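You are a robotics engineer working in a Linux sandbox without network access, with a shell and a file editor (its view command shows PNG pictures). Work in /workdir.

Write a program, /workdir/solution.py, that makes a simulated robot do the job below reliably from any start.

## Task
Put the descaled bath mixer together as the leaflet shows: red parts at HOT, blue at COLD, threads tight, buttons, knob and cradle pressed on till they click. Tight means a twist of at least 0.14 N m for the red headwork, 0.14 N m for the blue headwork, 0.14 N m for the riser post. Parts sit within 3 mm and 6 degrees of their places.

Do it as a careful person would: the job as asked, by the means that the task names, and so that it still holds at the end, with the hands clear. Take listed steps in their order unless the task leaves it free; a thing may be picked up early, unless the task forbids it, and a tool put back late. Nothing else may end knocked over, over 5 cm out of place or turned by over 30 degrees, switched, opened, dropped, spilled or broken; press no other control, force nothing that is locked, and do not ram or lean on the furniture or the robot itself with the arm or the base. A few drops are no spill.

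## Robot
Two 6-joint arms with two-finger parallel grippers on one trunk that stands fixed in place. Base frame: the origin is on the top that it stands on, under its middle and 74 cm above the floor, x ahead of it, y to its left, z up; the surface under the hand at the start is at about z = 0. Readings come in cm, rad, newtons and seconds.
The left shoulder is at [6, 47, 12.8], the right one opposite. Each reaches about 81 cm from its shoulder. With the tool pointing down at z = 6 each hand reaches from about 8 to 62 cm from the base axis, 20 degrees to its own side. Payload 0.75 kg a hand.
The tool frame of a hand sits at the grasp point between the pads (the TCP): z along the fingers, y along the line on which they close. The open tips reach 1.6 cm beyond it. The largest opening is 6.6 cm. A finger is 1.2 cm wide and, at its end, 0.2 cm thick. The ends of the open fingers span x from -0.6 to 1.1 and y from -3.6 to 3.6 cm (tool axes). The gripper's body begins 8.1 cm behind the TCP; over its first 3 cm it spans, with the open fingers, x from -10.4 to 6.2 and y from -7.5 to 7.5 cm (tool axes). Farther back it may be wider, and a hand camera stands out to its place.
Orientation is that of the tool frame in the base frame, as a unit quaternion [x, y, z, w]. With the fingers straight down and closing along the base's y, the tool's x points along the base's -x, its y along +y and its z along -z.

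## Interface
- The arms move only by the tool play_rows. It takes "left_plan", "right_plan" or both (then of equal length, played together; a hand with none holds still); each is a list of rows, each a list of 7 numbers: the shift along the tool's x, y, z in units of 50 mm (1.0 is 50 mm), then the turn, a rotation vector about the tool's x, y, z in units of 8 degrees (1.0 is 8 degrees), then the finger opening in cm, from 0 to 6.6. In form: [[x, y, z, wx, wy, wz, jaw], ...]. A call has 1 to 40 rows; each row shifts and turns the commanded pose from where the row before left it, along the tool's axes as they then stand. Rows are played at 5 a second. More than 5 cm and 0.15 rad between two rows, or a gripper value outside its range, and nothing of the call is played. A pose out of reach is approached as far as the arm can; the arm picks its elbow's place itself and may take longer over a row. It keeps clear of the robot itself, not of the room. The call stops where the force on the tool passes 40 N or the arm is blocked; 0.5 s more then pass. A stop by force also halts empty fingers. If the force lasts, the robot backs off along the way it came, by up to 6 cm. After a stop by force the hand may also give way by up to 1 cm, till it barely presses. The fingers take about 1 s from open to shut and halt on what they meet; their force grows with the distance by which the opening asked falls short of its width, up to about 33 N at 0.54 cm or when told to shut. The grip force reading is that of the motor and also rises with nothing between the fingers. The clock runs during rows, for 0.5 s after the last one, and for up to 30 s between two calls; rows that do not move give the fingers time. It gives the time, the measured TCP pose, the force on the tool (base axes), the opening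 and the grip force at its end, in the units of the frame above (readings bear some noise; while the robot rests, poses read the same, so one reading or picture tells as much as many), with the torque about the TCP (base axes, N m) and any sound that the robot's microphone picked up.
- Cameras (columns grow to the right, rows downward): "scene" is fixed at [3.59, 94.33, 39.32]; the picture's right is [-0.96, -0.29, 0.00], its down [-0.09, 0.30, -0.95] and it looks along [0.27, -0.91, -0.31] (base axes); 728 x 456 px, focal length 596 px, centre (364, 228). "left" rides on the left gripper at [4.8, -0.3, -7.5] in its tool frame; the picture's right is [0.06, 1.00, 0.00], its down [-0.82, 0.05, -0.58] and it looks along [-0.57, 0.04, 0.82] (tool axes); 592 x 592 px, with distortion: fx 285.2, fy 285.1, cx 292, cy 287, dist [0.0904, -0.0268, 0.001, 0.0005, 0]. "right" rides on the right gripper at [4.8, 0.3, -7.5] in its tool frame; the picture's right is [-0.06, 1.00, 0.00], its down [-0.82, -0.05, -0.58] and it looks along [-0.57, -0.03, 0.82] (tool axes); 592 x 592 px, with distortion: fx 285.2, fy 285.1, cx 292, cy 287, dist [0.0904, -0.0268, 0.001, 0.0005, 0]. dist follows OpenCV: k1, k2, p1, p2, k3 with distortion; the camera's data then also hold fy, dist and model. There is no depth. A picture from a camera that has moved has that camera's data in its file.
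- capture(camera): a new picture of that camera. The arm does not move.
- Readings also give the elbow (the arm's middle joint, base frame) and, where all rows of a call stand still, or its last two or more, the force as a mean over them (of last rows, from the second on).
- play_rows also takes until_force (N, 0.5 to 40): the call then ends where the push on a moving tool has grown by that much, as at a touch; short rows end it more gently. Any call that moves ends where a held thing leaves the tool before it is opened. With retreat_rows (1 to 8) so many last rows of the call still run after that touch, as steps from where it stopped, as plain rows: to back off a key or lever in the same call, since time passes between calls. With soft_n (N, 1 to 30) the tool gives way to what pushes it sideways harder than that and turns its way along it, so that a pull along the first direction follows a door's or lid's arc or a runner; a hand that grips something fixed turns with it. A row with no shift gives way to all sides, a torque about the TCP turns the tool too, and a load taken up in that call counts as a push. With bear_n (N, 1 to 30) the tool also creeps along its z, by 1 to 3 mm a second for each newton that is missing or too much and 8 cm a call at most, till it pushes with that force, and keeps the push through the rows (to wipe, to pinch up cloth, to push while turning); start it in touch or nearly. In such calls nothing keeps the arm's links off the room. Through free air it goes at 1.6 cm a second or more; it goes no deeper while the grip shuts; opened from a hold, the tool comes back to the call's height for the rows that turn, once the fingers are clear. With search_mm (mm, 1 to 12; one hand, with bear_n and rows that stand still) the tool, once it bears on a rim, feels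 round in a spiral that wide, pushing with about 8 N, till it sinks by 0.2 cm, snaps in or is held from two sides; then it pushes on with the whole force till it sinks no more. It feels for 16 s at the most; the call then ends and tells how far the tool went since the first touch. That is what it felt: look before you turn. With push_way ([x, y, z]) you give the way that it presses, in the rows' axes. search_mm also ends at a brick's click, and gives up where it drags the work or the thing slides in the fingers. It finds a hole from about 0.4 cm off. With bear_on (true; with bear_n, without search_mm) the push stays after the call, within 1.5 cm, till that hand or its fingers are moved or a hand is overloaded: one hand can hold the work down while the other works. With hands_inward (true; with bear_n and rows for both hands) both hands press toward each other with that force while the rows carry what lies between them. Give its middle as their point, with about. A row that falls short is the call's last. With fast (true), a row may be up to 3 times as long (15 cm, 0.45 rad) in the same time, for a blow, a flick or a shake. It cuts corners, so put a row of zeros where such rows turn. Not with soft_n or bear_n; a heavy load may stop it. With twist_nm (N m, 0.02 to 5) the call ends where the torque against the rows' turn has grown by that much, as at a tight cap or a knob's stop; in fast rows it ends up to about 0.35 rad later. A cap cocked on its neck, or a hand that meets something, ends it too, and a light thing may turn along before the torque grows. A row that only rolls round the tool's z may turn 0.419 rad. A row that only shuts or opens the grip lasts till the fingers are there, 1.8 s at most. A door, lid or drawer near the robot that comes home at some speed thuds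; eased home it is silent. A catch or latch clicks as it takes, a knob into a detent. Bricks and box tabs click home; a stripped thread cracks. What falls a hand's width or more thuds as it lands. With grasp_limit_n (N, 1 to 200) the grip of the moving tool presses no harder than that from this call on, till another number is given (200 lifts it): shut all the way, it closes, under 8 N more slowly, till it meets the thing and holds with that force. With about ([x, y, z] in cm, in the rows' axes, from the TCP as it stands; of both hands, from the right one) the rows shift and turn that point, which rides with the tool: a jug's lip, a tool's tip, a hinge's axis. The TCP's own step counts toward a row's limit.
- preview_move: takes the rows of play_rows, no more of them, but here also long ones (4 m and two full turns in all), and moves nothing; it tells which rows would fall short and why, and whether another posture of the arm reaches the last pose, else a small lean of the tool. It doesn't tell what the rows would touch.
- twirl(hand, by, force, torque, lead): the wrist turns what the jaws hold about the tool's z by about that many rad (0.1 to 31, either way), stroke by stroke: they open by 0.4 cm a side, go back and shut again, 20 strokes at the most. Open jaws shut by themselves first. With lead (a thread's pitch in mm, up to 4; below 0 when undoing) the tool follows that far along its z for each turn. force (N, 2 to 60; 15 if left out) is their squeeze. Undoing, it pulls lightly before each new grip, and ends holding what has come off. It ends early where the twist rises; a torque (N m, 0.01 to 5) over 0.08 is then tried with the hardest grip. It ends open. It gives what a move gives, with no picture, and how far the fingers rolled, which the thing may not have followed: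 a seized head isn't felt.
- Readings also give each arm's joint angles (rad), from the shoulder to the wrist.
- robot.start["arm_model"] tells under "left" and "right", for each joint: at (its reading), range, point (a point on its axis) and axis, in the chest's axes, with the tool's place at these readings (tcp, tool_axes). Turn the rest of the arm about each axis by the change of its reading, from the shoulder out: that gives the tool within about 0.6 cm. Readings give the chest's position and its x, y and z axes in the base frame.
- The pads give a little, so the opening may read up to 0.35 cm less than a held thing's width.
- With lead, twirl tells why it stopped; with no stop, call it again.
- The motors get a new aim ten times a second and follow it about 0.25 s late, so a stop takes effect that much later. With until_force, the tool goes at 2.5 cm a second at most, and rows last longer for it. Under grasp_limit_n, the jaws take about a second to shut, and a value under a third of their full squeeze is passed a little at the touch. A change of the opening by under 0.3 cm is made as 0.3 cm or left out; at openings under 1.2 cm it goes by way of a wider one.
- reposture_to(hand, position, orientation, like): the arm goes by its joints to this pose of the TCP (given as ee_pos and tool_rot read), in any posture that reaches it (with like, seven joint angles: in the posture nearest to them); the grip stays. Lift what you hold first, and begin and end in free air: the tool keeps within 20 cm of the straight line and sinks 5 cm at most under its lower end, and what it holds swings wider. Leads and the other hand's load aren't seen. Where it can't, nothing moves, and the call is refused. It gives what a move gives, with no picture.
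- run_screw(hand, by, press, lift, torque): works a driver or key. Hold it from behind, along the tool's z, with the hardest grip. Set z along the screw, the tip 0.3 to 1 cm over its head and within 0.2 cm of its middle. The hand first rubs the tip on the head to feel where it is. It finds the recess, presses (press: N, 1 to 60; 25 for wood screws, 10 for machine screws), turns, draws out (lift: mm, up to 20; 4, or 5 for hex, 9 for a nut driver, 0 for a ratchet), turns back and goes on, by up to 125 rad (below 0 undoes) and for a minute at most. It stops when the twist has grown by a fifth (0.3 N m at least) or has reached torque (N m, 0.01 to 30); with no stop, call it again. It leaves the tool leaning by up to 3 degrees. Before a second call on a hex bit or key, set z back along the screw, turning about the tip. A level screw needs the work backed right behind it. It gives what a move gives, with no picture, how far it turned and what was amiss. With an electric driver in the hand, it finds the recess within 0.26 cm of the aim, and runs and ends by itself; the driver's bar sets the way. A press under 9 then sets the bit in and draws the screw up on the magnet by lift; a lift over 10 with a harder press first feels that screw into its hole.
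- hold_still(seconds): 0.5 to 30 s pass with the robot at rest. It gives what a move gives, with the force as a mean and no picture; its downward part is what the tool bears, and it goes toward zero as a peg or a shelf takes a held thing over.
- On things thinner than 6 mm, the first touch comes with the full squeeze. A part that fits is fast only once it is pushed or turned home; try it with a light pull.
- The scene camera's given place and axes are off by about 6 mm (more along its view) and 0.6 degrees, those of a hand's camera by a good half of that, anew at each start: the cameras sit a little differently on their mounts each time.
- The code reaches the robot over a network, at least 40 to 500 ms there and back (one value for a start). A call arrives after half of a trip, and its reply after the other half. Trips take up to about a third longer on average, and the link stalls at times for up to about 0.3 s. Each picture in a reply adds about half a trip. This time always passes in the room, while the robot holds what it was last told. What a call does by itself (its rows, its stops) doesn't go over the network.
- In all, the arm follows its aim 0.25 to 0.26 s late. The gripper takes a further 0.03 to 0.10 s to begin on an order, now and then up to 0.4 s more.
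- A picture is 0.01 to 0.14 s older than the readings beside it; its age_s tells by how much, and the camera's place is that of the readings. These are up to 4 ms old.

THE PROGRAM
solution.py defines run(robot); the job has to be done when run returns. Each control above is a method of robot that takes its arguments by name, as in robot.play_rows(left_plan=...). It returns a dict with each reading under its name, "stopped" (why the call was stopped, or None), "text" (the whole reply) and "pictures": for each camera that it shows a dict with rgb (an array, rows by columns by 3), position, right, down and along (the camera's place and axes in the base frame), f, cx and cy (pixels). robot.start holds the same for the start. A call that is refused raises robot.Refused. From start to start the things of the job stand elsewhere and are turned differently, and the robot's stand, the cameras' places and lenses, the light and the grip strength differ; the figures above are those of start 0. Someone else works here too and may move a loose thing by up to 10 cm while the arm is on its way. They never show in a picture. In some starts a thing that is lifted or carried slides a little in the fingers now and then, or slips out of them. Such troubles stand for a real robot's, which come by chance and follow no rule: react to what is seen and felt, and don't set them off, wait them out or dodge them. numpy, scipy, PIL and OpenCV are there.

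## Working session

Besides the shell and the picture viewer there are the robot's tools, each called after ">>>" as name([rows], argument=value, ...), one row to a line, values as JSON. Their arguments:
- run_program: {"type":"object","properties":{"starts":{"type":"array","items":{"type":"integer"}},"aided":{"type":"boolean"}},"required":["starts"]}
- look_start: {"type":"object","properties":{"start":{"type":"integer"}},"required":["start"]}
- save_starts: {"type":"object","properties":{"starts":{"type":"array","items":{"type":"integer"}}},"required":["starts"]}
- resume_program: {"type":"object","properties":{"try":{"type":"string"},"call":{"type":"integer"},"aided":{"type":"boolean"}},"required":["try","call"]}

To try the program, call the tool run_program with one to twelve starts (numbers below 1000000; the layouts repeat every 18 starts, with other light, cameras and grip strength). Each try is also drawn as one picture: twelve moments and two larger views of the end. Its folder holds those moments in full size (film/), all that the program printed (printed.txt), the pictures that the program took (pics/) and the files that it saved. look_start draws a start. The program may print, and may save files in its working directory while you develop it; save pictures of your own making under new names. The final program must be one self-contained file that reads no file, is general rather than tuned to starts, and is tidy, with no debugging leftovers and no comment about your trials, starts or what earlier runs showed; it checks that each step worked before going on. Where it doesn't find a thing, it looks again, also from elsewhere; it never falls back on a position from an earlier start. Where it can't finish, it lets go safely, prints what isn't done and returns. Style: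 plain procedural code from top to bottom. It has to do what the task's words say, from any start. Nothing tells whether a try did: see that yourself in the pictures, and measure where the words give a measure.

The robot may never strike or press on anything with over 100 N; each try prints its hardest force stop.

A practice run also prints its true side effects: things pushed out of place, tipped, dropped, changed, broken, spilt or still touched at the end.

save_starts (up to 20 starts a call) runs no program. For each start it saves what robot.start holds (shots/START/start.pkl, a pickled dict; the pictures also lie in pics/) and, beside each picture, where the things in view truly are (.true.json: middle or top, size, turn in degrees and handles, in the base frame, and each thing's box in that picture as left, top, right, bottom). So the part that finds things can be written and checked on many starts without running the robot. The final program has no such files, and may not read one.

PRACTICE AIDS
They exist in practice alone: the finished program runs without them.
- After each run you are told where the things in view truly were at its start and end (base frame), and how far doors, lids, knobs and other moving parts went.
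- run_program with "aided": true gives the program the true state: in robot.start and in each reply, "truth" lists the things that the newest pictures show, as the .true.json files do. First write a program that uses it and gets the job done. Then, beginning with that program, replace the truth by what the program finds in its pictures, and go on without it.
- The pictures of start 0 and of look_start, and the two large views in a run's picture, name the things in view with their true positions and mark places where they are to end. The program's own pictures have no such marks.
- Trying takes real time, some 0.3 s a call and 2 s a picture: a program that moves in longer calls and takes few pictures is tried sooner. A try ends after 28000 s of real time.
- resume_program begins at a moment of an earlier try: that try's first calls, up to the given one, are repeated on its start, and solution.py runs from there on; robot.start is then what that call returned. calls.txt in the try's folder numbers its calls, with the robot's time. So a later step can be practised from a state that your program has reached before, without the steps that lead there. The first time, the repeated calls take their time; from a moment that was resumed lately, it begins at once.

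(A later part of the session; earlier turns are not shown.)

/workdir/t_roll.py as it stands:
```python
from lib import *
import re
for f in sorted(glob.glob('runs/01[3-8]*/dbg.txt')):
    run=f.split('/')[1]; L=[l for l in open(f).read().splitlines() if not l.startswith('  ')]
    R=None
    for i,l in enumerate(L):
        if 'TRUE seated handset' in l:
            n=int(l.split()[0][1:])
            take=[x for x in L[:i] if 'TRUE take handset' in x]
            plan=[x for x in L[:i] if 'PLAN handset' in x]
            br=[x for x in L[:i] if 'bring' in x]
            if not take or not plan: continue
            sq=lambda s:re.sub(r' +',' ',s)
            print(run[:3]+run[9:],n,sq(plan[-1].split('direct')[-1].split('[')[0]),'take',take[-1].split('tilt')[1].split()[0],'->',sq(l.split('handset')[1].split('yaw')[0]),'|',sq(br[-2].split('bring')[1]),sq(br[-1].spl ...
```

```bash
cd /workdir; cat src/p1_arm.py src/p2_motion.py; grep -n -i -A14 "handset\|cradle" src/p4_shapes.py | head -90
```

```text
"""Puts the bath mixer together with two arms and their hand cameras.

Lengths are in cm and angles in rad.  A pose is a pair (position, rotation matrix).
"""
from functools import lru_cache
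from itertools import product

import cv2
import numpy as np
from scipy.linalg import block_diag
from scipy.spatial import cKDTree
from scipy.spatial.transform import Rotation

HANDS = ("left", "right")
OPEN = 6.6
UP = np.array([0.0, 0.0, 1.0])
EYE = np.eye(3)
DOWN = np.diag([-1.0, 1.0, -1.0])
ORIGIN = (np.zeros(3), EYE)
ARM = {hand: {} for hand in HANDS}
JOB = {"level": ORIGIN, "tried": [], "clicks": 0, "turns": 0, "searches": 0, "fitted": {}}


class Setback(Exception):
    """Something did not go as planned; the step goes on from how things then stand."""


# ---------------------------------------------------------------- geometry

def vec(*values):
    return np.array(values, float)


def norm(v):
    return np.linalg.norm(v, axis=-1)


def unit(v):
    return v / np.maximum(norm(v), 1e-12)[..., None]


def rot_x(a):
    c, s = np.cos(a), np.sin(a)
    return np.array([[1, 0, 0], [0, c, -s], [0, s, c]])


def rot_y(a):
    c, s = np.cos(a), np.sin(a)
    return np.array([[c, 0, s], [0, 1, 0], [-s, 0, c]])


def rot_z(a):
    c, s = np.cos(a), np.sin(a)
    return np.array([[c, -s, 0], [s, c, 0], [0, 0, 1]])


def rot(v):
    return cv2.Rodrigues(np.array(v, float))[0]


def rotvec(R):
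    return Rotation.from_matrix(R).as_rotvec()


def swing(a, b):
    """The shortest rotation that takes direction a to direction b."""
    axis = np.cross(a, b)
    if norm(axis) < 1e-9:
        return EYE if a @ b > 0 else rot(np.pi * unit(np.cross(a, vec(0.6, 0.7, 0.4))))
    return rot(unit(axis) * np.arctan2(norm(axis), a @ b))


def levelled(R):
    return swing(R[:, 2], UP) @ R


def angle(a, b):
    return np.arctan2(norm(np.cross(a, b)), a @ b)


def chain(a, b):
    return a[0] + a[1] @ b[0], a[1] @ b[1]


def inverse(a):
    return -a[1].T @ a[0], a[1].T


def carry(pose, points):
    return points @ pose[1].T + pose[0]


def local(pose, points):
    return (points - pose[0]) @ pose[1]


def shifted(pose, by):
    return pose[0] + by, pose[1]


def turned_about(pose, point, R):
    return chain((point - R @ point, R), pose)


def nudged(pose, step):
    return pose[0] + step[:3], rot(step[3:]) @ pose[1]


def gap(a, b):
    """The shift and the turn that lead from pose b to pose a."""
    return np.r_[a[0] - b[0], rotvec(a[1] @ b[1].T)]


def lever(r):
    """Maps a shift and a turn about some point to those about a point r away from it."""
    A = np.eye(6)
    A[:3, 3:] = np.cross(EYE, r).T
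    return A


# ---------------------------------------------------------------- the arms' kinematics

def read_arm_model(start):
    for hand in HANDS:
        model = start["arm_model"][hand]
        used = [j for j in range(7) if any(model["axis"][j])]
        frame, points, signs = ORIGIN, [], []
        for j, way in zip(used, (2, 1, 1, 2, 1, 2)):
            point, axis = vec(*model["point"][j]), unit(vec(*model["axis"][j]))
            points.append(carry(frame, point))
            signs.append(np.sign(frame[1][way] @ axis))
            back = rot(-axis * model["at"][j])
            frame = chain(frame, (point - back @ point, back))
        limits = np.array(model["range"])[used]
        ARM[hand].update(
            shoulder=vec(*start["chest position"]) + points[1], upper=(points[2] - points[1]) * vec(1, 0, 1),
            fore=norm(points[4] - points[2]), hand=norm(carry(frame, vec(*model["tcp"])) - points[4]),
            used=used, signs=vec(*signs), low=limits[:, 0], high=limits[:, 1],
            cal=np.zeros(24), play=np.zeros(6), finger_shift=np.zeros(3))


def links(hand, q):
    """The tool's pose, and each joint's axis and a point on it."""
    arm = ARM[hand]
    waist = rot_z(q[0])
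    elbow = arm["shoulder"] + waist @ rot_y(q[1]) @ arm["upper"]
    fore = waist @ rot_y(q[1] + q[2]) @ rot_z(q[3])
    wrist = elbow + arm["fore"] * fore[:, 2]
    R = fore @ rot_y(q[4]) @ rot_z(q[5])
    axes = np.array([UP, waist[:, 1], waist[:, 1], fore[:, 2], fore[:, 1], R[:, 2]])
    points = np.array([arm["shoulder"], arm["shoulder"], elbow, wrist, wrist, wrist])
    return (wrist + arm["hand"] * R[:, 2], R), axes, points


def forward(hand, q):
    return links(hand, q)[0]


def jacobian(hand, q, point=None):
    pose, axes, points = links(hand, q)
    return np.vstack([np.cross(axes, (pose[0] if point is None else point) - points).T, axes.T])


def solve(hand, pose):
    """The joint angles for a tool pose, elbow up; None when it is too far."""
    arm = ARM[hand]
    w = pose[0] - arm["hand"] * pose[1][:, 2] - arm["shoulder"]
    upper, fore = norm(arm["upper"]), arm["fore"]
    c = (w @ w - upper ** 2 - fore ** 2) / (2 * upper * fore)
    if abs(c) > 1:
        return None
    bend, crank = np.arccos(c), np.arctan2(arm["upper"][0], arm["upper"][2])
    waist = np.arctan2(w[1], w[0])
    lift = np.arctan2(np.hypot(w[0], w[1]), w[2]) - np.arctan2(fore * np.sin(bend), upper + fore * c)
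    M = (rot_z(waist) @ rot_y(lift + bend)).T @ pose[1]
    return vec(waist, lift - crank, bend + crank, np.arctan2(M[1, 2], M[0, 2]),
               np.arccos(np.clip(M[2, 2], -1, 1)), np.arctan2(M[2, 1], -M[2, 0]))


def weight_torques(hand, q):
    """Roughly what the arm's own weight loads each joint with, in N m."""
    pose, axes, points = links(hand, q)
    spots = np.array([0.3 * points[1] + 0.7 * points[2], 0.65 * points[2] + 0.35 * points[3],
                      0.15 * points[2] + 0.85 * points[3], carry(pose, vec(0, 0, -15)), carry(pose, vec(-1, 0, -10))])
    kilos = np.triu(np.ones((6, 5)), -1) * vec(0.8, 0.3, 0.4, 0.1, 0.6)
    moments = kilos @ spots - kilos.sum(1)[:, None] * points
    return 0.0981 * (moments[:, 0] * axes[:, 1] - moments[:, 1] * axes[:, 0])


def joint_error(hand, q, play):
    """How far the joints truly are from their readings: offset, sag under weight, and backlash."""
    cal = ARM[hand]["cal"]
    return cal[:6] + cal[6:12] * weight_torques(hand, q) + cal[12:18] * play


def true_tool(hand, q, play):
    return chain(JOB["level"], forward(hand, q + joint_error(hand, q, play)))


def camera_mount(hand):
    arm = ARM[hand]
    return nudged(arm["mount"], arm["cal"][18:])


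# ---------------------------------------------------------------- moving the arms
# The joints are soft and have friction: a joint only follows once its command is a band's width
# ahead of it.  "lag" is how far each command is ahead, and every move makes up for it.

STIFFNESS = vec(43, 265, 227, 10.4, 37, 10.4)


def friction(hand, q):
    """The middle and the half width of the band by which each command may lead its joint."""
    load = weight_torques(hand, q)
    return (vec(0, -2.9 * load[1], 0, 22 * load[3], 5 * load[4], 0) / 1000,
            vec(1.7, 8.5 + 1.7 * abs(load[1]), 5.5, 1.8, 3.0, 3.5) / 1000)


def take_readings(reply):
    for hand in HANDS:
        arm = ARM[hand]
        q = solve(hand, read_pose(hand, reply))
        joints = vec(*reply[hand + "_joint angles"])[arm["used"]] * arm["signs"]
        q = joints if q is None or abs(q - joints).max() > 0.02 else q
        arm["play"] = np.clip(arm["play"] + (q - arm.get("q", q)) / 0.003, -1, 1)
        arm.update(q=q, opening=reply[hand + "_opening"], force=vec(*reply[hand + "_ft_force"]),
                   torque=vec(*reply[hand + "_torque"]))
    JOB["clicks"] += any(sound in str(reply.get("heard")) for sound in ("snap", "click"))
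    reply.get("heard") and dbg("HEARD", reply["heard"])  #DEV


def tool(hand):
    """Where the tool truly is."""
    return true_tool(hand, ARM[hand]["q"], ARM[hand]["play"])


def joints_for(hand, pose):
    """The joint readings at which the tool truly is at this pose."""
    q = solve(hand, chain(inverse(JOB["level"]), pose))
    if q is None:
        return None
    return q - joint_error(hand, q - ARM[hand]["cal"][:6], ARM[hand]["play"])


def send(hand, aims, jaw=None, **options):
    """Plays a row for each commanded set of joint angles."""
    arm = ARM[hand]
    arm["jaw"] = arm["jaw"] if jaw is None else float(np.clip(jaw, 0, OPEN))
    last = commanded(hand)
    pose, rows = forward(hand, last), []
    for aim in aims:
        whole = gap(forward(hand, aim), pose)
        count = int(max(norm(whole[:3]) / 4.0, norm(whole[3:]) / 0.125)) + 1
        if abs(aim - last)[:5].max() < 1e-9:
            count = int(abs(aim - last)[5] / 0.3) + 1
        for k in range(1, count + 1):
            new = forward(hand, last + (aim - last) * k / count)
            step = chain(inverse(pose), new)
            rows.append([*map(float, np.r_[step[0] / 5, np.degrees(rotvec(step[1])) / 8]), arm["jaw"]])
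            pose = new
        last = aim
    for k in range(0, len(rows), 40):
        try:
            reply = JOB["robot"].play_rows(**{hand + "_plan": rows[k:k + 40]}, **options)
        except JOB["robot"].Refused as refusal:
            raise Setback(f"a move was refused: {refusal}")
        take_readings(reply)
        arm["lag"] = np.zeros(6) if reply["stopped"] else last - arm["q"] - friction(hand, arm["q"])[0]
        reply["stopped"] and dbg("stopped", reply["stopped"])  #DEV
        if reply["stopped"] and options:
            return False
        if reply["stopped"] or arm["held"] and arm["opening"] < arm["squeezed"] / 2:
            raise Setback(reply["stopped"] or "the part slipped out")
    return True


def follow(hand, path, jaw=None, rest=1, free=True):
    """Takes the joints through a list of readings, making up for their friction."""
    arm = ARM[hand]
    at, aims = arm["q"].copy(), []
    side = np.clip(arm["lag"] / friction(hand, at)[1], -1, 1)
    driven = np.zeros(6, bool)
    for q in path:
        moves = abs(q - at) > 0.0006
        side, at, driven = np.where(moves, np.sign(q - at), side), np.where(moves, q, at), driven | moves
        middle, band = friction(hand, at)
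        aims.append(at + middle + side * band)
    start = arm["q"]
    send(hand, aims + aims[-1:] * rest, jaw)
    dbg("follow", hand, np.round(1000 * (arm["q"] - start)), np.round(1000 * (arm["q"] - at), 1), level=2)  #DEV
    if free:
        went = driven & (abs(arm["q"] - start) > 0.0012) | (abs(arm["lag"]) > band) & (abs(arm["lag"]) < band + 0.02)
        arm["lag"] = np.where(went, np.where(driven, side, np.sign(arm["lag"])) * band, arm["lag"])


def joint_line(hand, start, end):
    count = 1
    while True:
        path = [start + (end - start) * k / count for k in range(count + 1)]
        poses = [forward(hand, q) for q in path]
        steps = np.array([gap(a, b) for a, b in zip(poses, poses[1:])])
        over = max(norm(steps[:, :3]).max() / 3.2, norm(steps[:, 3:]).max() / 0.11)
        if over <= 1:
            return path[1:]
        count = max(count + 1, int(count * over))


def straight_line(hand, start, end, step=1.5):
    """Joint readings along a straight line between two true poses; None where it leaves the arm's reach."""
    whole = gap(end, start)
    count = int(max(norm(whole[:3]) / step, norm(whole[3:]) / 0.08)) + 1
    path = [joints_for(hand, nudged(start, whole * k / count)) for k in range(1, count + 1)]
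    return None if any(q is None for q in path) else path


def commanded(hand):
    return ARM[hand]["q"] + friction(hand, ARM[hand]["q"])[0] + ARM[hand]["lag"]


def slide(hand, pose, step=1.0, **manner):
    """Moves the tool straight to a pose; tells by how much it misses it."""
    path = straight_line(hand, tool(hand), pose, step)
    if path is None:
        raise Setback("a pose is out of reach")
    follow(hand, path, **manner)
    return tool(hand)[0] - pose[0]


def rise(hand, height):
    """Lifts the tool straight up, or from the shoulder where the arm does not reach that far."""
    q = ARM[hand]["q"]
    for straight in (height, height / 2, height / 4, 0):
        pose = shifted(tool(hand), straight * UP) if ARM[hand]["held"] else backed_off(tool(hand), straight)
        if strain(hand, pose) < np.inf or not straight:
            path = straight_line(hand, tool(hand), pose) or [q]
            swung = joint_line(hand, path[-1], path[-1] - vec(0, (height - straight) / 45, 0, 0, 0, 0))
            return follow(hand, path + swung)


def push(hand, force, point):
    """Leans on what the tool touches at a point, by leading the joints as far as that force bends them."""
    q = ARM[hand]["q"]
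    middle, band = friction(hand, q)
    torques = jacobian(hand, q, point + forward(hand, q)[0] - tool(hand)[0])[:3].T @ force / 100
    start, end = commanded(hand), q + middle + torques / STIFFNESS + band / 2 * np.tanh(torques / STIFFNESS / band)
    send(hand, [start + (end - start) * min(k / 4, 1) for k in range(1, 7)])


def relax(hand):
    """Takes the load off what the tool touches."""
    send(hand, [commanded(hand) - ARM[hand]["lag"]])


def set_jaw(hand, opening):
    send(hand, [commanded(hand)] * 2, opening)


def look(hand):
    reply = JOB["robot"].capture(camera=hand)
    view = make_view(hand, reply["pictures"][hand], ARM[hand]["opening"])
    stash("view", tag="look" if THINGS else "survey", hand=hand, q=view["q"], play=view["play"], jaw=view["jaw"], grip=ARM[hand].get("grip"), held=ARM[hand]["held"] and ARM[hand]["held"]["kind"], things=[(t["kind"], t["pose"]) for t in THINGS], cal={h: ARM[h]["cal"] for h in HANDS}, level=JOB["level"])  #DEV
    return view


def begin(robot):
    JOB["robot"] = robot
    read_arm_model(robot.start)
    take_readings(robot.start)
    for hand in HANDS:
        read_camera(hand, robot.start)
        ARM[hand].update(lag=np.zeros(6), jaw=min(OPEN, ARM[hand]["opening"]), held=None)


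def camera_at(hand, place, yaw, lean=0.0, side=0.0):
    """The tool pose with the camera at a place, looking toward yaw, leaning up and sideways."""
    R = rot_z(yaw) @ rot_y(-lean) @ rot_x(side) @ DOWN
    return place - R @ ARM[hand]["mount"][0], R
127:def cradle_shape():
128-    prong = [(0, 1.8), (0.95, 1.85), (1.48, 2.3), (1.48, 3.55), (2.02, 4.47)]
129-    forks = [piece for side in (-1, 1) for piece in tube([(3.8, side * y, z) for y, z in prong], 0.28, 10)]
130-    hub = lathe([(0.42, 0.5, BORE), (0.42, 0, CHROME), (0.9, 0, CHROME), (0.9, 1.78, CHROME), (0.7, 2.0, CHROME), (0, 2.0)])
131-    return joined(hub, *copies(forks + [block((0.6, -0.42, 1.7), (3.6, 0.42, 2.0), CHROME, 0.3)], 2))
132-
133-
134:def handset_shape():
135-    """The grip lies along x, and the head hangs at its -x end."""
136-    grip = lathe([(0.63, -7.6, CHROME), (0.63, -5.7, CHROME), (1.12, -5.7, CHROME), (1.28, -5.3, CHROME), (1.1, -4.95, WHITE),
137-                  (1.1, 5.9, CHROME), (1.28, 6.25, CHROME), (1.12, 6.64, CHROME), (0.8, 6.64, BRASS), (0.8, 8.15, BRASS),
138-                  (0, 8.15)], along((0, 0, 0), (1, 0, 0)))
139-    head = lathe([(0, -3.4, CHROME), (2.5, -3.4, CHROME), (2.62, -2.95, CHROME), (1.23, -2.25, CHROME), (0.68, -1.5, CHROME),
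140-                  (0.63, -1.1)], (vec(-9.1, 0, 0), EYE))
141-    return joined(grip, head, *tube([(-7.6, 0, 0), (-8.65, 0, -0.15), (-9.1, 0, -1.1)], 0.63))
142-
143-
144-def mixer_shape():
145-    """COLD is at +x and the spout points to -y."""
146-    port = lathe([(2.6, 2, CHROME), (2.6, 2.35, CHROME), (1.35, 3.15, CHROME), (1.35, 4.15, CHROME), (2.05, 5.7, CHROME),
147-                  (2.05, 8.47, CHROME), (1.06, 8.47, BORE), (1.06, 6, BORE), (0, 6)], (vec(9, 0, 0), EYE))
148-    centre = lathe([(1.2, 4.2, CHROME), (1.96, 4.8, CHROME), (1.96, 8.27, CHROME), (1.23, 8.27, BRASS), (1.23, 9.08, BRASS),
```

```bash
cd /workdir; cat t_plan2.py; time timeout 560 python3 t_plan2.py runs/022_* 2>&1 | tail -30
```

```text
from t_plan import *
import t_plan
t_plan.fix_to_mixer=join_to_mixer
for r in sys.argv[1:]:
    run=r[5:]; load_snap(run,int(sorted(glob.glob(r+'/state*'))[0][-8:-4])); JOB['fitted']={}; t0=time.time(); o=plan_all(); print(run,'%.0fs'%(time.time()-t0),o,flush=True)
022_start216 73s red hw 5.4 t96 l-90/0 (34s) | handle 1.9 t0 r0/0 RELAY  t0 | handle 0.5 t0 l0/0 | cradle 2.1 t0 r0/0 RELAY  t0 | cradle 1.0 t0 l-10/0
022_start217 45s jumper 6.4 t102 l50/2 RELAY  t15 | jumper 0.9 t0 r10/1 | handle 2.0 t0 r0/0 RELAY  t0 | handle 0.5 t0 l0/0 | cradle 3.7 t0 r-20/0
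022_start218 70s jumper 6.3 t104 l60/2 (33s) RELAY  t30 | jumper 0.8 t0 l10/1 | red hw 3.8 t89 l-90/1
022_start219 33s handle 2.0 t0 r0/0 RELAY  t0 | handle 0.5 t0 l0/0 | cradle 3.5 t0 r-20/0
022_start220 36s handle 1.9 t0 r0/0 RELAY  t0 | handle 0.5 t0 l0/0 | cradle 1.7 t0 r0/0 RELAY  t0 | cradle 0.6 t0 l-10/0
022_start221 37s handle 1.9 t0 r0/0 RELAY  t0 | handle 0.5 t0 l0/0 | riser 3.2 t89 r80/0 | scr 2.0 0.0 | cradle 3.3 t0 r-20/0
022_start222 56s jumper 10.7 t103 l-80/2n (21s) RELAY  t30 | jumper 0.9 t0 l10/1 | blue hw 3.5 t89 l-90/1
022_start223 36s piston 3.1 t89 l70/1 | handle 2.1 t0 r0/0 RELAY  t0 | handle 0.6 t0 l0/0 | scr 3.5 0.0 | cradle 3.6 t0 r-20/0
022_start224 36s cradle 1.2 t0 r0/0 RELAY  t0 | cradle 0.1 t0 l0/0 | handset 3.7 t5 r100/0
022_start225 47s handle 1.9 t0 r0/0 RELAY  t0 | handle 0.5 t0 l0/0 | knob 4.7 t89 l120/0 RELAY  t90 | knob 1.5 t90 r-70/0 | cradle 3.4 t0 r-20/0
real	9m20.008s
user	9m19.812s
sys	0m0.104s
```

```bash
cd /workdir; sed -i "s#runs/01\[3-8\]\*/dbg.txt#runs/0'+(sys.argv[1] if len(sys.argv)>1 else '1[3-8]')+'*/dbg.txt#" t_roll.py; python3 t_roll.py 22 | cut -c1-230; python3 t_roll.py 18 | cut -c1-230; cat devhook.py | head -120
```

```text
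022216 612  right (0, 0, -60)  take 6 ->  [ 0.42 0.01 20.86] tilt 9  |  0.18 [ 0.56 1.09 -1.3 ] [1.2 1.5 6.5]  -0.30 [-0.24 -1.24 3.29] [6.4 7. 2.4]
022216 640  left (0, 0, -110)  take 9 ->  [ 0.31 0.1 20.86] tilt 4  |  0.18 [0.15 0.64 0.6 ] [ 4.3 -5.2 -0.7]  -0.30 [0.19 0.94 4.71] [ 4.5 -6.5 1.6]
022217 669  left (0, 0, 100)  take 9 ->  [ 0.56 -0.05 20.86] tilt 6  |  0.18 [-0.54 -2.68 2.37] [ 5.2 -6.1 0.4]  -0.30 [-0.43 -2.58 4.52] [ 4.4 -6.7 2.5]
022217 695  left (0, 0, -110)  take 6 ->  [ 0.46 -0.04 20.86] tilt 1  |  0.18 [ 0.27 0.42 -0.75] [ 4.2 -6.8 0.4]  -0.30 [ 0.79 -0.55 4.35] [-0.5 -0.2 12.9]
022219 586  right (0, 0, -110)  take 6 ->  [ 0.32 -0.04 20.86] tilt 9  |  0.18 [-0.91 0.15 1.22] [2.2 6.4 1.6]  -0.30 [-0.86 0.34 4.43] [3.8 6.8 2.9]
022219 616  left (0, 0, 70)  take 9 ->  [ 0.34 0.05 20.86] tilt 7  |  0.18 [-0.45 -0.47 1.06] [ 3.1 -5.9 -1.1]  -0.30 [-0.21 -0.44 3.75] [ 4.1 -7.3 2.5]
022219 644  left (0, 0, -70)  take 7 ->  [ 0.03 0.03 20.86] tilt 3  |  0.18 [-1.17 -0.97 0.22] [ 4.2 -6.5 0.1]  -0.30 [-0.64 -2. 3.74] [ 0.5 -1.2 11.1]
022219 672  right (0, 0, 100)  take 3 ->  [ 0.22 -0.02 20.86] tilt 8  |  0.18 [-0.11 0.31 2.51] [3. 6.8 1.2]  -0.30 [-0.32 0.37 4.97] [2.9 6.4 2.6]
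022219 698  right (0, 0, -110)  take 8 ->  [ 0.44 0.03 20.86] tilt 6  |  0.18 [ 0.37 0.7 -0.22] [4.9 7.8 1. ]  -0.30 [-0.23 1.31 3.65] [5.4 5.9 1.4]
022220 577  right (0, 0, 60)  take 6 ->  [ 0.43 0.1 20.86] tilt 7  |  0.18 [ 0.74 0.36 -0.72] [5.9 7.1 1. ]  -0.30 [0.16 0.56 3.13] [5. 4.9 2. ]
022220 604  left (0, 0, -110)  take 7 ->  [ 0.5 -0.02 20.86] tilt 2  |  0.18 [ 0.03 -0.65 -0.12] [ 4.5 -5.5 0.6]  -0.30 [ 0.09 -0.8 4.79] [ 3.7 -5.4 2.3]
022221 588  right (0, 0, 60)  take 7 ->  [ 0.53 0.08 20.86] tilt 3  |  0.18 [-0.72 0.57 0.51] [ 2.6 2.6 -1.5]  -0.30 [-0.74 0.66 3.45] [4.2 6.7 2.1]
022221 617  left (0, 0, -110)  take 3 ->  [ 0.43 0.07 20.86] tilt 5  |  0.18 [ 0.66 -1.35 2.34] [ 0. -0.2 1.2]  -0.30 [ 0.71 -2.11 3.86] [ 0.4 -0.5 10.3]
022222 570  right (0, 0, 80)  take 6 ->  [ 0.48 0.05 20.86] tilt 8  |  0.18 [-0.29 -0.03 1. ] [-0.2 0.1 0. ]  -0.30 [ 0.14 -0.5 4.3 ] [2.6 6.3 2. ]
022222 600  right (0, 0, -70)  take 8 ->  [ 0.26 0.01 20.86] tilt 5  |  0.18 [0.7 0.29 0.21] [ 1.3 6.1 -0.9]  -0.30 [0.69 0.13 3.94] [2.6 5.1 2.8]
022222 629  left (0, 0, -100)  take 5 ->  [ 0.19 0.13 20.86] tilt 9  |  0.18 [ 0.42 -0.76 0.1 ] [ 2.9 -7.9 0.7]  -0.30 [ 0.72 -0.94 3.55] [ 3. -6.8 1.7]
022222 656  left (0, 0.35, 100)  take 9 ->  [ 0.39 0.08 20.86] tilt 6  |  0.18 [-0.49 -0.09 0.94] [ 2.4 -6. -0.4]  -0.30 [-0.21 -0.39 3.27] [ 3.1 -4.8 2.5]
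022222 684  left (0, 0.35, 60)  take 6 ->  [ 0. 0.19 20.86] tilt 9  |  0.18 [ 1.42 -0.05 0.59] [ 1.6 -0.8 0.4]  -0.30 [ 1.88 -0.9 3.69] [-2.3 -1.2 10.7]
022222 712  right (0, 0.35, -110)  take 9 ->  [ 0.23 -0.09 20.86] tilt 9  |  0.18 [0.06 0.09 1.92] [ 0.4 -0.3 2. ]  -0.30 [0.18 0.09 6.51] [ 3.4 -1.1 12.4]
022222 740  right (0, 0, 80)  take 9 ->  [ 0.3 -0.21 20.86] tilt 9  |  0.18 [ 0.58 -0.01 -0.53] [2.5 6.9 0.2]  -0.30 [ 0.62 -0.11 3.82] [3.1 7.2 2.6]
022222 767  right (0, 0.35, 110)  take 9 ->  [ 0.36 -0.02 20.86] tilt 6  |  0.18 [-0.65 0.26 2.69] [3.6 5.2 0.3]  -0.30 [-0.65 0.13 4.2 ] [3.2 4.4 0.6]
022222 800  left (0, 0, -50)  take 6 ->  [ 0.17 0.04 20.86] tilt 2  |  -0.03 [1.94 0.07 4.52] [-0.6 -1.5 2. ]  -0.30 [ 2.17 -0.32 6.8 ] [-1.9 -0.9 10.4]
022223 538  right (0, 0, 60)  take 7 ->  [ 0.61 0.09 20.86] tilt 2  |  0.18 [0.26 0.64 1.74] [5. 5.8 0.2]  -0.30 [-0.14 -0.01 3.29] [6.4 6.1 1.6]
022223 565  right (0, 0, -70)  take 2 ->  [ 0.2 0.04 20.86] tilt 4  |  0.18 [0.05 1.22 3.28] [3.6 5.2 0.8]  -0.30 [0.15 1.12 3.34] [3.5 5.2 0.8]
022224 593  right (0, 0.35, 100)  take 6 ->  [ 0.34 0. 20.86] tilt 2  |  0.18 [-0.25 0.08 1.57] [2.8 5.9 0.3]  -0.30 [1. 0.69 3.33] [ 0.5 0. 10.6]
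022225 632  right (0, 0, 60)  take 6 ->  [ 0.27 -0.06 20.86] tilt 1  |  0.18 [-0.32 0.09 -0.57] [5.2 7.3 2.2]  -0.30 [-0.43 0.05 3.71] [4.5 5.1 1.5]
022226 603  right (0, 0, 60)  take 6 ->  [ 0.3 0.03 20.86] tilt 6  |  0.18 [-1.43 0.27 2.85] [-0.3 1.2 0.9]  -0.30 [-1.76 1.67 5.73] [-1.7 -1.6 6.7]
022226 630  left (0, 0, -100)  take 6 ->  [ 0.3 0.03 20.86] tilt 0  |  0.18 [-0.32 1.03 3.72] [ 3.5 -4.7 0. ]  -0.30 [-0.26 0.95 4.5 ] [-0.1 0.1 12.4]
022227 634  right (0, 0, 70)  take 7 ->  [ 0.23 0.03 20.86] tilt 1  |  0.18 [ 0.12 0.37 -0.54] [4.6 8. 1.6]  -0.30 [0.52 0.48 3.39] [3.4 7.4 2.4]
0181021 630  right (0, 0, 60)  take 7 ->  [ 0.26 0. 20.86] tilt 1  |  0.18 [0.02 0.42 0.14] [6.2 7.7 0.3]  -0.30 [ 0.01 -0.03 3.48] [5.7 7.8 1. ]
018192 598  right (0, 0, 90)  take 6 ->  [ 0.17 -0.05 20.86] tilt 6  |  0.18 [ 0.67 -0.33 -0.81] [ 0.6 -1.4 2.7]  -0.30 [0.28 0.42 4.02] [2.9 4.8 2.5]
018192 625  right (0, 0, -90)  take 6 ->  [ 0.27 -0.16 20.86] tilt 9  |  0.18 [0.26 0.35 0.08] [-1.3 -2.7 -1.4]  -0.30 [0.16 0.08 4.24] [3.6 6.9 3.6]
018192 651  right (0, 0, 60)  take 9 ->  [ 0.18 0.05 20.86] tilt 2  |  0.18 [ 1.13 0.5 -0.16] [0.8 1.9 1.7]  -0.30 [1.64 0.44 4.4 ] [-2.2 2. 11.7]
018193 634  right (0, 0, 60)  take 6 ->  [ 0.57 -0.14 20.86] tilt 9  |  0.18 [ 0.08 -0.05 0.93] [4.7 7.6 0.5]  -0.30 [ 0.08 -0.26 2.35] [5.8 7.3 1. ]
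018193 661  left (0, 0, -110)  take 9 ->  [ 0.52 0.08 20.86] tilt 6  |  0.18 [ 0.02 -0.47 -0.25] [ 3.8 -4.9 0.2]  -0.30 [ 0.34 -0.75 3.76] [-1.2 1.1 3.9]
018193 688  left (0, 0, 100)  take 6 ->  [-0.01 0. 20.86] tilt 6  |  0.18 [-0.11 0.67 0.08] [ 4.3 -5.7 -0.5]  -0.30 [-0.29 0.81 4.57] [ 4.4 -5.8 2.9]
018193 718  right (0, 0, -60)  take 6 ->  [-0.01 0. 20.86] tilt 3  |  0.18 [-0.28 2.33 -0.34] [ 3.1 4.9 -0.8]  -0.30 [-0.02 3.11 2.69] [4.6 5.4 1.6]
018193 745  left (0, 0.35, -120)  take 3 ->  [ 0.38 -0.09 20.86] tilt 1  |  0.18 [-0.36 1.04 -0.19] [0.9 0.6 0.1]  -0.30 [-0. 0.16 3.7 ] [ 2.1 2.5 10.3]
018194 607  right (0, 0, 100)  take 6 ->  [ 0.25 0. 20.86] tilt 3  |  0.18 [-0.34 0.74 1.84] [3.6 8.2 2.1]  -0.30 [-0.37 0.01 4.07] [4.1 8.2 2.8]
018195 660  right (0, 0, -70)  take 7 ->  [ 0.08 -0.04 20.86] tilt 2  |  0.18 [0.59 2.35 5.02] [4.4 5.4 1.9]  -0.30 [0.47 2.13 4.87] [6.1 6.9 2.6]
018195 688  right (0, 0, 60)  take 2 ->  [ 0.58 0. 20.86] tilt 1  |  0.18 [0.44 0.78 4.56] [6.6 5. 2.6]  -0.30 [0.64 1.04 4.52] [-0.9 -1.2 0.5]
018195 716  left (0, 0, -110)  take 1 ->  [ 0.48 -0.01 20.86] tilt 6  |  0.18 [ 0.14 -0.21 2.66] [0.5 0.1 1.9]  -0.30 [ 0.29 -0.6 4.87] [-0.6 0.1 11.4]
018195 745  left (0, 0, 110)  take 6 ->  [ 0.28 -0.02 20.86] tilt 1  |  0.18 [ 0.03 -0.82 -0.03] [-0.2 0.7 3.4]  -0.30 [-0.1 -0.5 5.21] [ 4.7 -8.9 1.1]
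018196 630  right (0, 0, 70)  take 6 ->  [ 0.32 -0.02 20.86] tilt 5  |  0.18 [1.32 0.66 1.12] [4.8 6.4 0.2]  -0.30 [0.76 0.75 3.2 ] [4.2 4.2 0.1]
018196 659  left (0, 0, 110)  take 5 ->  [ 0.18 -0. 20.86] tilt 2  |  0.18 [0.37 0.52 0.04] [ 5.6 -6.6 0. ]  -0.30 [ 0.01 -0.2 4.52] [-0.9 2.1 2.4]
018197 714  right (0, 0.35, 60)  take 6 ->  [ 0.47 0.05 20.86] tilt 4  |  0.34 [ 0.16 -0.96 0.93] [0. 1.1 0.1]  -0.30 [0.76 0.08 2.51] [-0.2 -0.1 10.6]
018200 611  right (0, 0, -90)  take 6 ->  [ 0.37 -0.01 20.86] tilt 7  |  0.18 [-0.09 0.75 -0.69] [2.2 6.9 0.5]  -0.30 [-0.16 0.44 4.49] [2.5 6.4 4.5]
018200 638  right (0, 0, 100)  take 7 ->  [ 0.37 -0.01 20.86] tilt 5  |  0.18 [-0.35 -0.1 2.78] [ 3.5 6. -0.1]  -0.30 [-0.63 -0.18 4.94] [3.6 5.8 3.6]
018200 666  left (0, 0, 60)  take 5 ->  [ 0.19 0.08 20.86] tilt 2  |  0.18 [ 0.54 -0.07 -0.5 ] [ 1.8 -5.7 -0.5]  -0.30 [ 1.19 -1.77 3.34] [-0.1 0.4 10.1]
018204 614  right (0, 0, 70)  take 7 ->  [ 0.47 0.12 20.86] tilt 3  |  0.18 [ 0.32 -0.18 0.47] [0.6 0.3 0.6]  -0.30 [0.51 0.01 3.2 ] [-0.6 1.1 10.8]
0183040 623  right (0, 0, 70)  take 7 ->  [ 0.4 0.04 20.86] tilt 4  |  0.18 [ 0.62 -0.51 -0.23] [3.6 5.8 0. ]  -0.30 [0.92 0.08 3.17] [-0.5 -2.7 6.9]
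"""dev: wraps the robot so that every call and reply is recorded; dbg() goes to dbg.txt"""
import pickle,time,os,cv2,numpy as np
T0=time.time(); REC=[]; LAST={'t':0.0,'n':0,'truth':None}
def dbg(*a,level=1):
    with np.printoptions(precision=2,suppress=True,linewidth=220):
        s=' '.join(('%.3g'%x if isinstance(x,(float,np.floating)) else str(x)) for x in a)
    with open('dbg.txt','a') as f: f.write(('  ' if level>1 else '')+'[%d %.0fs] '%(LAST['n'],LAST['t'])+s+'\n')
def keep(name,k,r):
    d={a:b for a,b in r.items() if a!='pictures'}; d['pictures']={}
    for c,p in r.get('pictures',{}).items():
        f='im%04d_%s.png'%(LAST['n'],c[0]); cv2.imwrite(f,p['rgb'][:,:,::-1]); d['pictures'][c]=dict({a:b for a,b in p.items() if a!='rgb'},file=f)
    LAST['t']=r.get('time',LAST['t']); LAST['truth']=r.get('truth',LAST['truth'])
    with open('rec.pkl','ab') as f: pickle.dump((LAST['n'],name,k,d,time.time()-T0),f)
def stash(kind,**k):
    with open('stash.pkl','ab') as f: pickle.dump((LAST['n'],kind,k),f)
class Wrap:
    def __init__(s,robot): s.r=robot; s.start=robot.start; s.Refused=robot.Refused; keep('start',{},robot.start)
    def __getattr__(s,name):
        def f(**k):
            r=getattr(s.r,name)(**k); LAST['n']+=1; keep(name,k,r); return r
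        return f
```

```bash
cd /workdir; cat src/p8_see.py; cat lg.sh r.sh
```

```text
# ---------------------------------------------------------------- keeping track of things

def set_on_ground(thing):
    """Lets a thing that is seen at the ground touch it; tells whether it stands upright there, and makes that exact."""
    position, R = thing["pose"]
    floor = ground_height(position) * (thing["kind"] not in SLABS)
    if angle(R[:, 2], UP) < 0.1 and abs(position[2] - floor) < 0.25:
        thing["pose"] = np.r_[position[:2], floor], levelled(R)
        return True
    corners = carry(thing["pose"], thing["shape"]["quads"][:, 0])
    least, most = [(corners[:, 2] - ground_height(corners, margin)).min() for margin in (0.3, -0.3)]
    if thing["kind"] not in SLABS and least < 0.35 and most > -0.5:
        thing["pose"] = shifted(thing["pose"], -np.clip(0, least, most) * UP)
    return False


def spread_about(pose, point, spread):
    """The covariance of a pose that shifts and turns by about this much round a point."""
    A = lever(pose[0] - point)
    return A @ np.diag(np.square(spread)) @ A.T


def near(thing, distance):
    """The other things that come this close to one."""
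    middle = middle_of(thing)
    return [other for other in all_but(thing) if other["kind"] in KINDS and norm(points_of(other) - middle).min() < distance]


def held_pose(hand):
    return chain(tool(hand), inverse(ARM[hand]["grip"]))


def outline_support(view, shape, pose):
    """How much of a shape's outline shows in a picture, and how much of it is found; edges that coincide count once."""
    _, middles, across, lengths = outline_points(view, shape, pose)
    if len(middles) < 8:
        return 0.0, 0.0
    peaks, apart = edge_peaks(view["rgb"], middles, across, 4), middles[:, None] - middles
    abreast = abs((apart[..., ::-1] * vec(1, -1) * across[:, None]).sum(-1)) <= np.maximum(lengths[:, None], lengths) / 2
    close = np.exp(-0.5 * ((apart * across[:, None]).sum(-1) / 2.5) ** 2)
    worth = np.minimum(lengths, 8) / 8 / (abreast * close).sum(1)
    trust = np.mean([weigh_peaks(*peaks, 0 * lengths, np.full(len(lengths), width))[1] for width in (0.7, 1.2)], 0)
    return worth.sum(), worth @ trust


def sight_held(hand, view):
    """Fits the held part to a picture, in the tool's frame, and blanks it out there.  It may have slid or swung."""
    arm = ARM[hand]
    inside = dict(view, clear=clear_pixels(view), camera=camera_mount(hand))
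    shape, pose = arm["held"]["shape"], inverse(arm["grip"])

    def slid(shift, turn, spread, reaches):
        start = shifted(turned_about(pose, PAD, rot_y(turn)), shift)
        return fit(shape, start, [inside], spread_about(start, PAD, spread), reaches)[0]

    def merit(seen):
        shown, found = outline_support(inside, shape, seen)
        change = min(norm(carry(seen, local(pose, PAD)) - PAD) / 0.5 + abs(gap(seen, pose)[4]) / 0.3, 2)
        doubt = (0.03 * (seen is not fits[0]) + 0.035 * change) * (1 + 12 / expected)
        return found / max(shown, expected) * colour_match(dict(arm["held"], pose=seen), [inside]) - doubt

    firm, loose = (0.12, 0.03, 0.1, 0.015, 0.06, 0.05), (0.25, 0.03, 0.25, 0.03, 0.15, 0.08)
    shifts, down = vec((0, 0, 0), (0.3, 0, 0), (-0.3, 0, 0), (0, 0, 0.35), (0, 0, -0.35)), unit(-tool(hand)[1][2] * vec(1, 0, 1))
    turns = np.arange(-2, 3) * min(0.2, 0.3 / norm(carry(pose, shape["centres"]) - PAD).max())
    fits = [slid(0, 0, firm, (0.36, 0.15, 0.08))]
    fits += [slid(shift, turn, firm, (0.25, 0.12, 0.08)) for shift, turn in product(shifts, turns)]
    fits += [slid(shift, turn, loose, (0.6, 0.3, 0.15, 0.08)) for shift, turn in product(2 * shifts, (0, -0.35, 0.35))]
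    fits += [slid(drop * down, 0, loose, (0.4, 0.2, 0.08)) for drop in (1.1, 1.6, 2.1, 2.6)]
    expected = max(outline_support(inside, shape, fits[0])[0], 1)
    seen = max(fits, key=merit)
    dbg("held", gap(seen, pose) * vec(10, 10, 10, 57, 57, 57), vec(merit(seen), merit(fits[0]), expected), [k for k, f in enumerate(fits) if f is seen])  #DEV
    show(inside, dict(arm["held"], pose=seen), "held")  #DEV
    arm["grip"] = inverse(seen)
    view["clear"] = inside["clear"] & (draw(inside, shape, seen)[0] == 0)


def sight_mixer(view, anew=True):
    """Fits the mixer to a picture; where it is not about where it was, it is looked for."""
    thing = mixer()
    view, before = behind(view, near(thing, 12)), thing["pose"]
    if len(outline_points(view, thing["shape"], before)[0]) < 40:
        return
    prior = (before[0] * vec(1, 1, 0), levelled(before[1])) if anew else before
    ahead = carry(view["camera"], 12 * UP)
    spread = spread_about(prior, ahead, vec(0.25, 0.25, 0.12, 0.004, 0.004, 0.01) * (1 if anew else 0.4))
    pose, edges = fit(thing["shape"], prior, [view], spread, (0.5, 0.2, 0.08) if anew else (0.25, 0.12, 0.08), shake=0.005)
    if edges < 0.5:
        spread = spread_about(prior, ahead, (1, 1, 0.12, 0.004, 0.004, 0.08))
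        wide = fit(thing["shape"], prior, [view], spread, (1.5, 0.8, 0.4, 0.2, 0.08), shake=0.005)
        pose, edges = wide if wide[1] > edges + 0.05 else (pose, edges)
    dbg("mixer", gap(pose, before) * vec(10, 10, 10, 57, 57, 57), edges)  #DEV
    show(view, dict(thing, pose=pose), "mixer")  #DEV
    if edges < (0.33 if thing.pop("just found", False) else 0.42):
        thing["lost"] = True
        raise Setback("the mixer is not where it was")
    thing["pose"] = pose


def sight_part(thing, view, guesses, spread):
    """Fits a loose part to a picture from each of these poses; where none suits, it is looked for."""
    view = behind(view, near(thing, 6))
    seen = likeliest(settle(dict(thing, pose=pose), [view], spread, (1.6 * spread[0], 0.2, 0.1)) for pose in guesses)
    dbg("part", thing["kind"], gap(seen["pose"], guesses[0]) * vec(10, 10, 10, 57, 57, 57), np.array(seen["detail"]))  #DEV
    show(view, seen, "part")  #DEV
    if max(seen["match"], seen["edges"] - 0.2) < (0.3 if thing.pop("just found", False) else 0.41):
        thing["lost"] = True
        raise Setback(f"the {thing['kind']} is not where it was")
    thing["pose"] = seen["pose"]


def sight_loose(thing, view):
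    tilt = 0.01 if set_on_ground(thing) else min(0.06, 0.25 / size_of(thing))
    sight_part(thing, view, [thing["pose"]], [0.3, 0.3, 0.08, tilt, tilt, 0.1])


def look_from(hand, choices):
    """Takes a picture from the first of each list of tool poses that the arm reaches with room to spare."""
    work_with(hand)
    views, tree, held = [], solid(all_but(ARM[hand]["held"])), ARM[hand]["held"]
    for poses in choices:
        for lift, pose in product((0, 4, 8, -3), poses):
            pose = shifted(pose, lift * UP)
            if strain(hand, pose) < np.inf and crowding([pose, shifted(pose, (-9 if held else -3) * UP)], OPEN, tree) < 0.1:
                travel(hand, pose, None if held else OPEN)
                views.append(look(hand))
                if held:
                    sight_held(hand, views[-1])
                break
    return views


def free_hands():
    """The hands that can look round: the one that holds a part, or else both."""
    return [hand for hand in HANDS if ARM[hand]["held"]] or HANDS


def look_round(spot):
    """Pictures of a spot from four sides."""
    hand = min(free_hands(), key=lambda hand: norm(spot - ARM[hand]["shoulder"]))
    way, above = spot - ARM[hand]["shoulder"], max(27 - spot[2], 16)
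    stances = (0.38, 0), (0.66, 0.25), (0.95, 0.5), (1.3, 0.75), (0.1, -0.2)
    return look_from(hand, [[camera_at(hand, spot + above * (rot_z(yaw) @ vec(-back, 0, 1)), yaw, lean)
                             for yaw, (back, lean) in product(np.arctan2(way[1], way[0]) + np.radians(sides), stances)]
                            for sides in ((-75, -50), (-20,), (20,), (75, 50))])


def look_all_over():
    """Pictures of the whole table, from other places each time."""
    JOB["searches"] += 1
    shift = rot_z(2.4 * JOB["searches"]) @ vec(4, 0, -2)
    return [view for hand in free_hands() for view in look_from(hand, [[shifted(pose, shift)] for pose in survey_poses(hand)])]


def lined_up(views):
    """The views, with their cameras so placed that they agree on where the mixer is."""
    cameras = []
    for view in views:
        sight_mixer(view)
        cameras.append(chain(inverse(mixer()["pose"]), view["camera"]))
    return [dict(view, camera=chain(mixer()["pose"], camera)) for view, camera in zip(views, cameras)]


def lookalikes(thing, views, low, high, least=0.42):
    """A list of what looks most like a thing in a part of the table; empty where nothing does."""
    THINGS[:] = all_but(thing)
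    found = [] if not views or find([thing["kind"]], views, low, high, least) else [THINGS.pop()]
    THINGS.append(thing)
    return found


def find_again(thing):
    """Looks for a thing round where it was last known, then all over the table."""
    kind, spot, (position, R) = thing["kind"], middle_of(thing), thing["pose"]
    on_mixer = position[2] > 6 and norm((position - mixer()["pose"][0])[:2]) < 12
    views = lined_up(look_round(spot)) if on_mixer else look_round(spot)
    hidden = [behind(view, near(thing, 6)) for view in views]
    tilt, drops = (0.01, [0]) if kind == "mixer" else (0.25, np.arange(0, min(spot[2], 4), 0.7))
    spins = np.arange(0.2, 2 * np.pi / KINDS[kind][1], 0.2) if on_mixer and KINDS[kind][1] else []
    leans = [k * min(0.35, 1.5 / size_of(thing)) * np.r_[way, 0] for k in (1, 2) for way in circle(6) if kind != "mixer"]
    guesses = [dict(thing, pose=(position - drop * UP, R)) for drop in drops]
    guesses += [dict(thing, pose=(position, R @ rot_z(spin))) for spin in spins]
    guesses += [dict(thing, pose=turned_about(thing["pose"], spot, rot(lean)), doubt=0.03) for lean in leans]
    seen = likeliest(settle(guess, hidden, [0.6] * 3 + [tilt, tilt, 0.2], (0.7, 0.35, 0.15)) for guess in guesses)
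    seen = right_way_round(seen, hidden)
    dbg("AGAIN", kind, len(views), seen["pose"][0] - thing["pose"][0], np.array(seen["detail"]))  #DEV
    reach = (14 if seen["match"] < 0.52 else 3) + norm(points_of(thing) - spot).max()
    seen = likeliest([seen] + lookalikes(thing, views, spot[:2] - reach, spot[:2] + reach, 0.48))
    if seen["match"] < 0.42:
        seen = likeliest([seen] + lookalikes(thing, views + look_all_over(), *TABLE))
    dbg("FOUND", kind, middle_of(seen), np.degrees(angle(seen["pose"][1][:, 2], UP)), seen["match"])  #DEV
    if seen["match"] < 0.42 and kind != "mixer":
        THINGS[:] = all_but(thing)
        return
    for other in [other for other in THINGS if kind == "mixer" and other["pose"][0][2] > 6]:
        other["pose"] = chain(seen["pose"], chain(inverse(thing["pose"]), other["pose"]))
    thing.update({"pose": seen["pose"], "lost": seen["match"] < 0.42, "just found": True})
    set_on_ground(thing)


def survey():
    """Calibrates the arms and finds the things on the table; tells whether the mixer is among them."""
    views = []
    for shift in (vec(0, 0, 0), vec(-3, 2, 2)):
        for hand in HANDS:
            work_with(hand)
            for pose in survey_poses(hand):
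                follow(hand, joint_line(hand, ARM[hand]["q"], solve(hand, shifted(pose, shift))), OPEN, rest=0)
                views.append(look(hand))
        support = calibrate(views)
        dbg("support", support)  #DEV
        for hand in HANDS:
            learn_table_colour(hand, [view for view in views if view["hand"] == hand])
        THINGS.clear()
        if np.median(support) > 30 and not find(SLABS, views, *TABLE):
            break
    if not any(thing["kind"] == "mixer" for thing in THINGS):
        return False
    level_world(views)
    find_leaflet()
    foot = joined(lathe([(10.5, 0, BLACK), (9, 7, BLACK), (5, 8, BLACK), (5, 17, BLACK), (0, 17)], ORIGIN, circle(48), 1))
    THINGS.extend({"kind": "arm", "shape": foot, "pose": (ARM[hand]["shoulder"] * vec(1, 1, 0), EYE)} for hand in HANDS)
    missing = find({tuple(step["place"]): step["kind"] for step in STEPS}.values(), views, *TABLE)
    dbg("missing", missing)  #DEV
    if missing:
        find(missing, views + look_all_over(), *TABLE)
    for thing in THINGS:
        set_on_ground(thing)
    return True
#!/bin/bash
# lg.sh RUN [pattern]  -> filtered log
grep -v "^  " runs/$1/dbg.txt | sed -E 's/ \/ (left|right) joints allow a turn about the tool.s z of: \[[^]]*\]//; s/(left|right) joints allow a turn about the tool.s z of: \[[^]]*\]( \/ )?//' | grep -v "SAYS $" | grep -E "${2:-.}" | cut -c1-${3:-220}
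#!/bin/bash
./lg.sh $1 "" ${4:-150} | awk -v a=$2 -v b=$3 '{n=substr($1,2)+0} n>=a&&n<=b' | sed -E 's/\[ +/[/g; s/ +/ /g'
```

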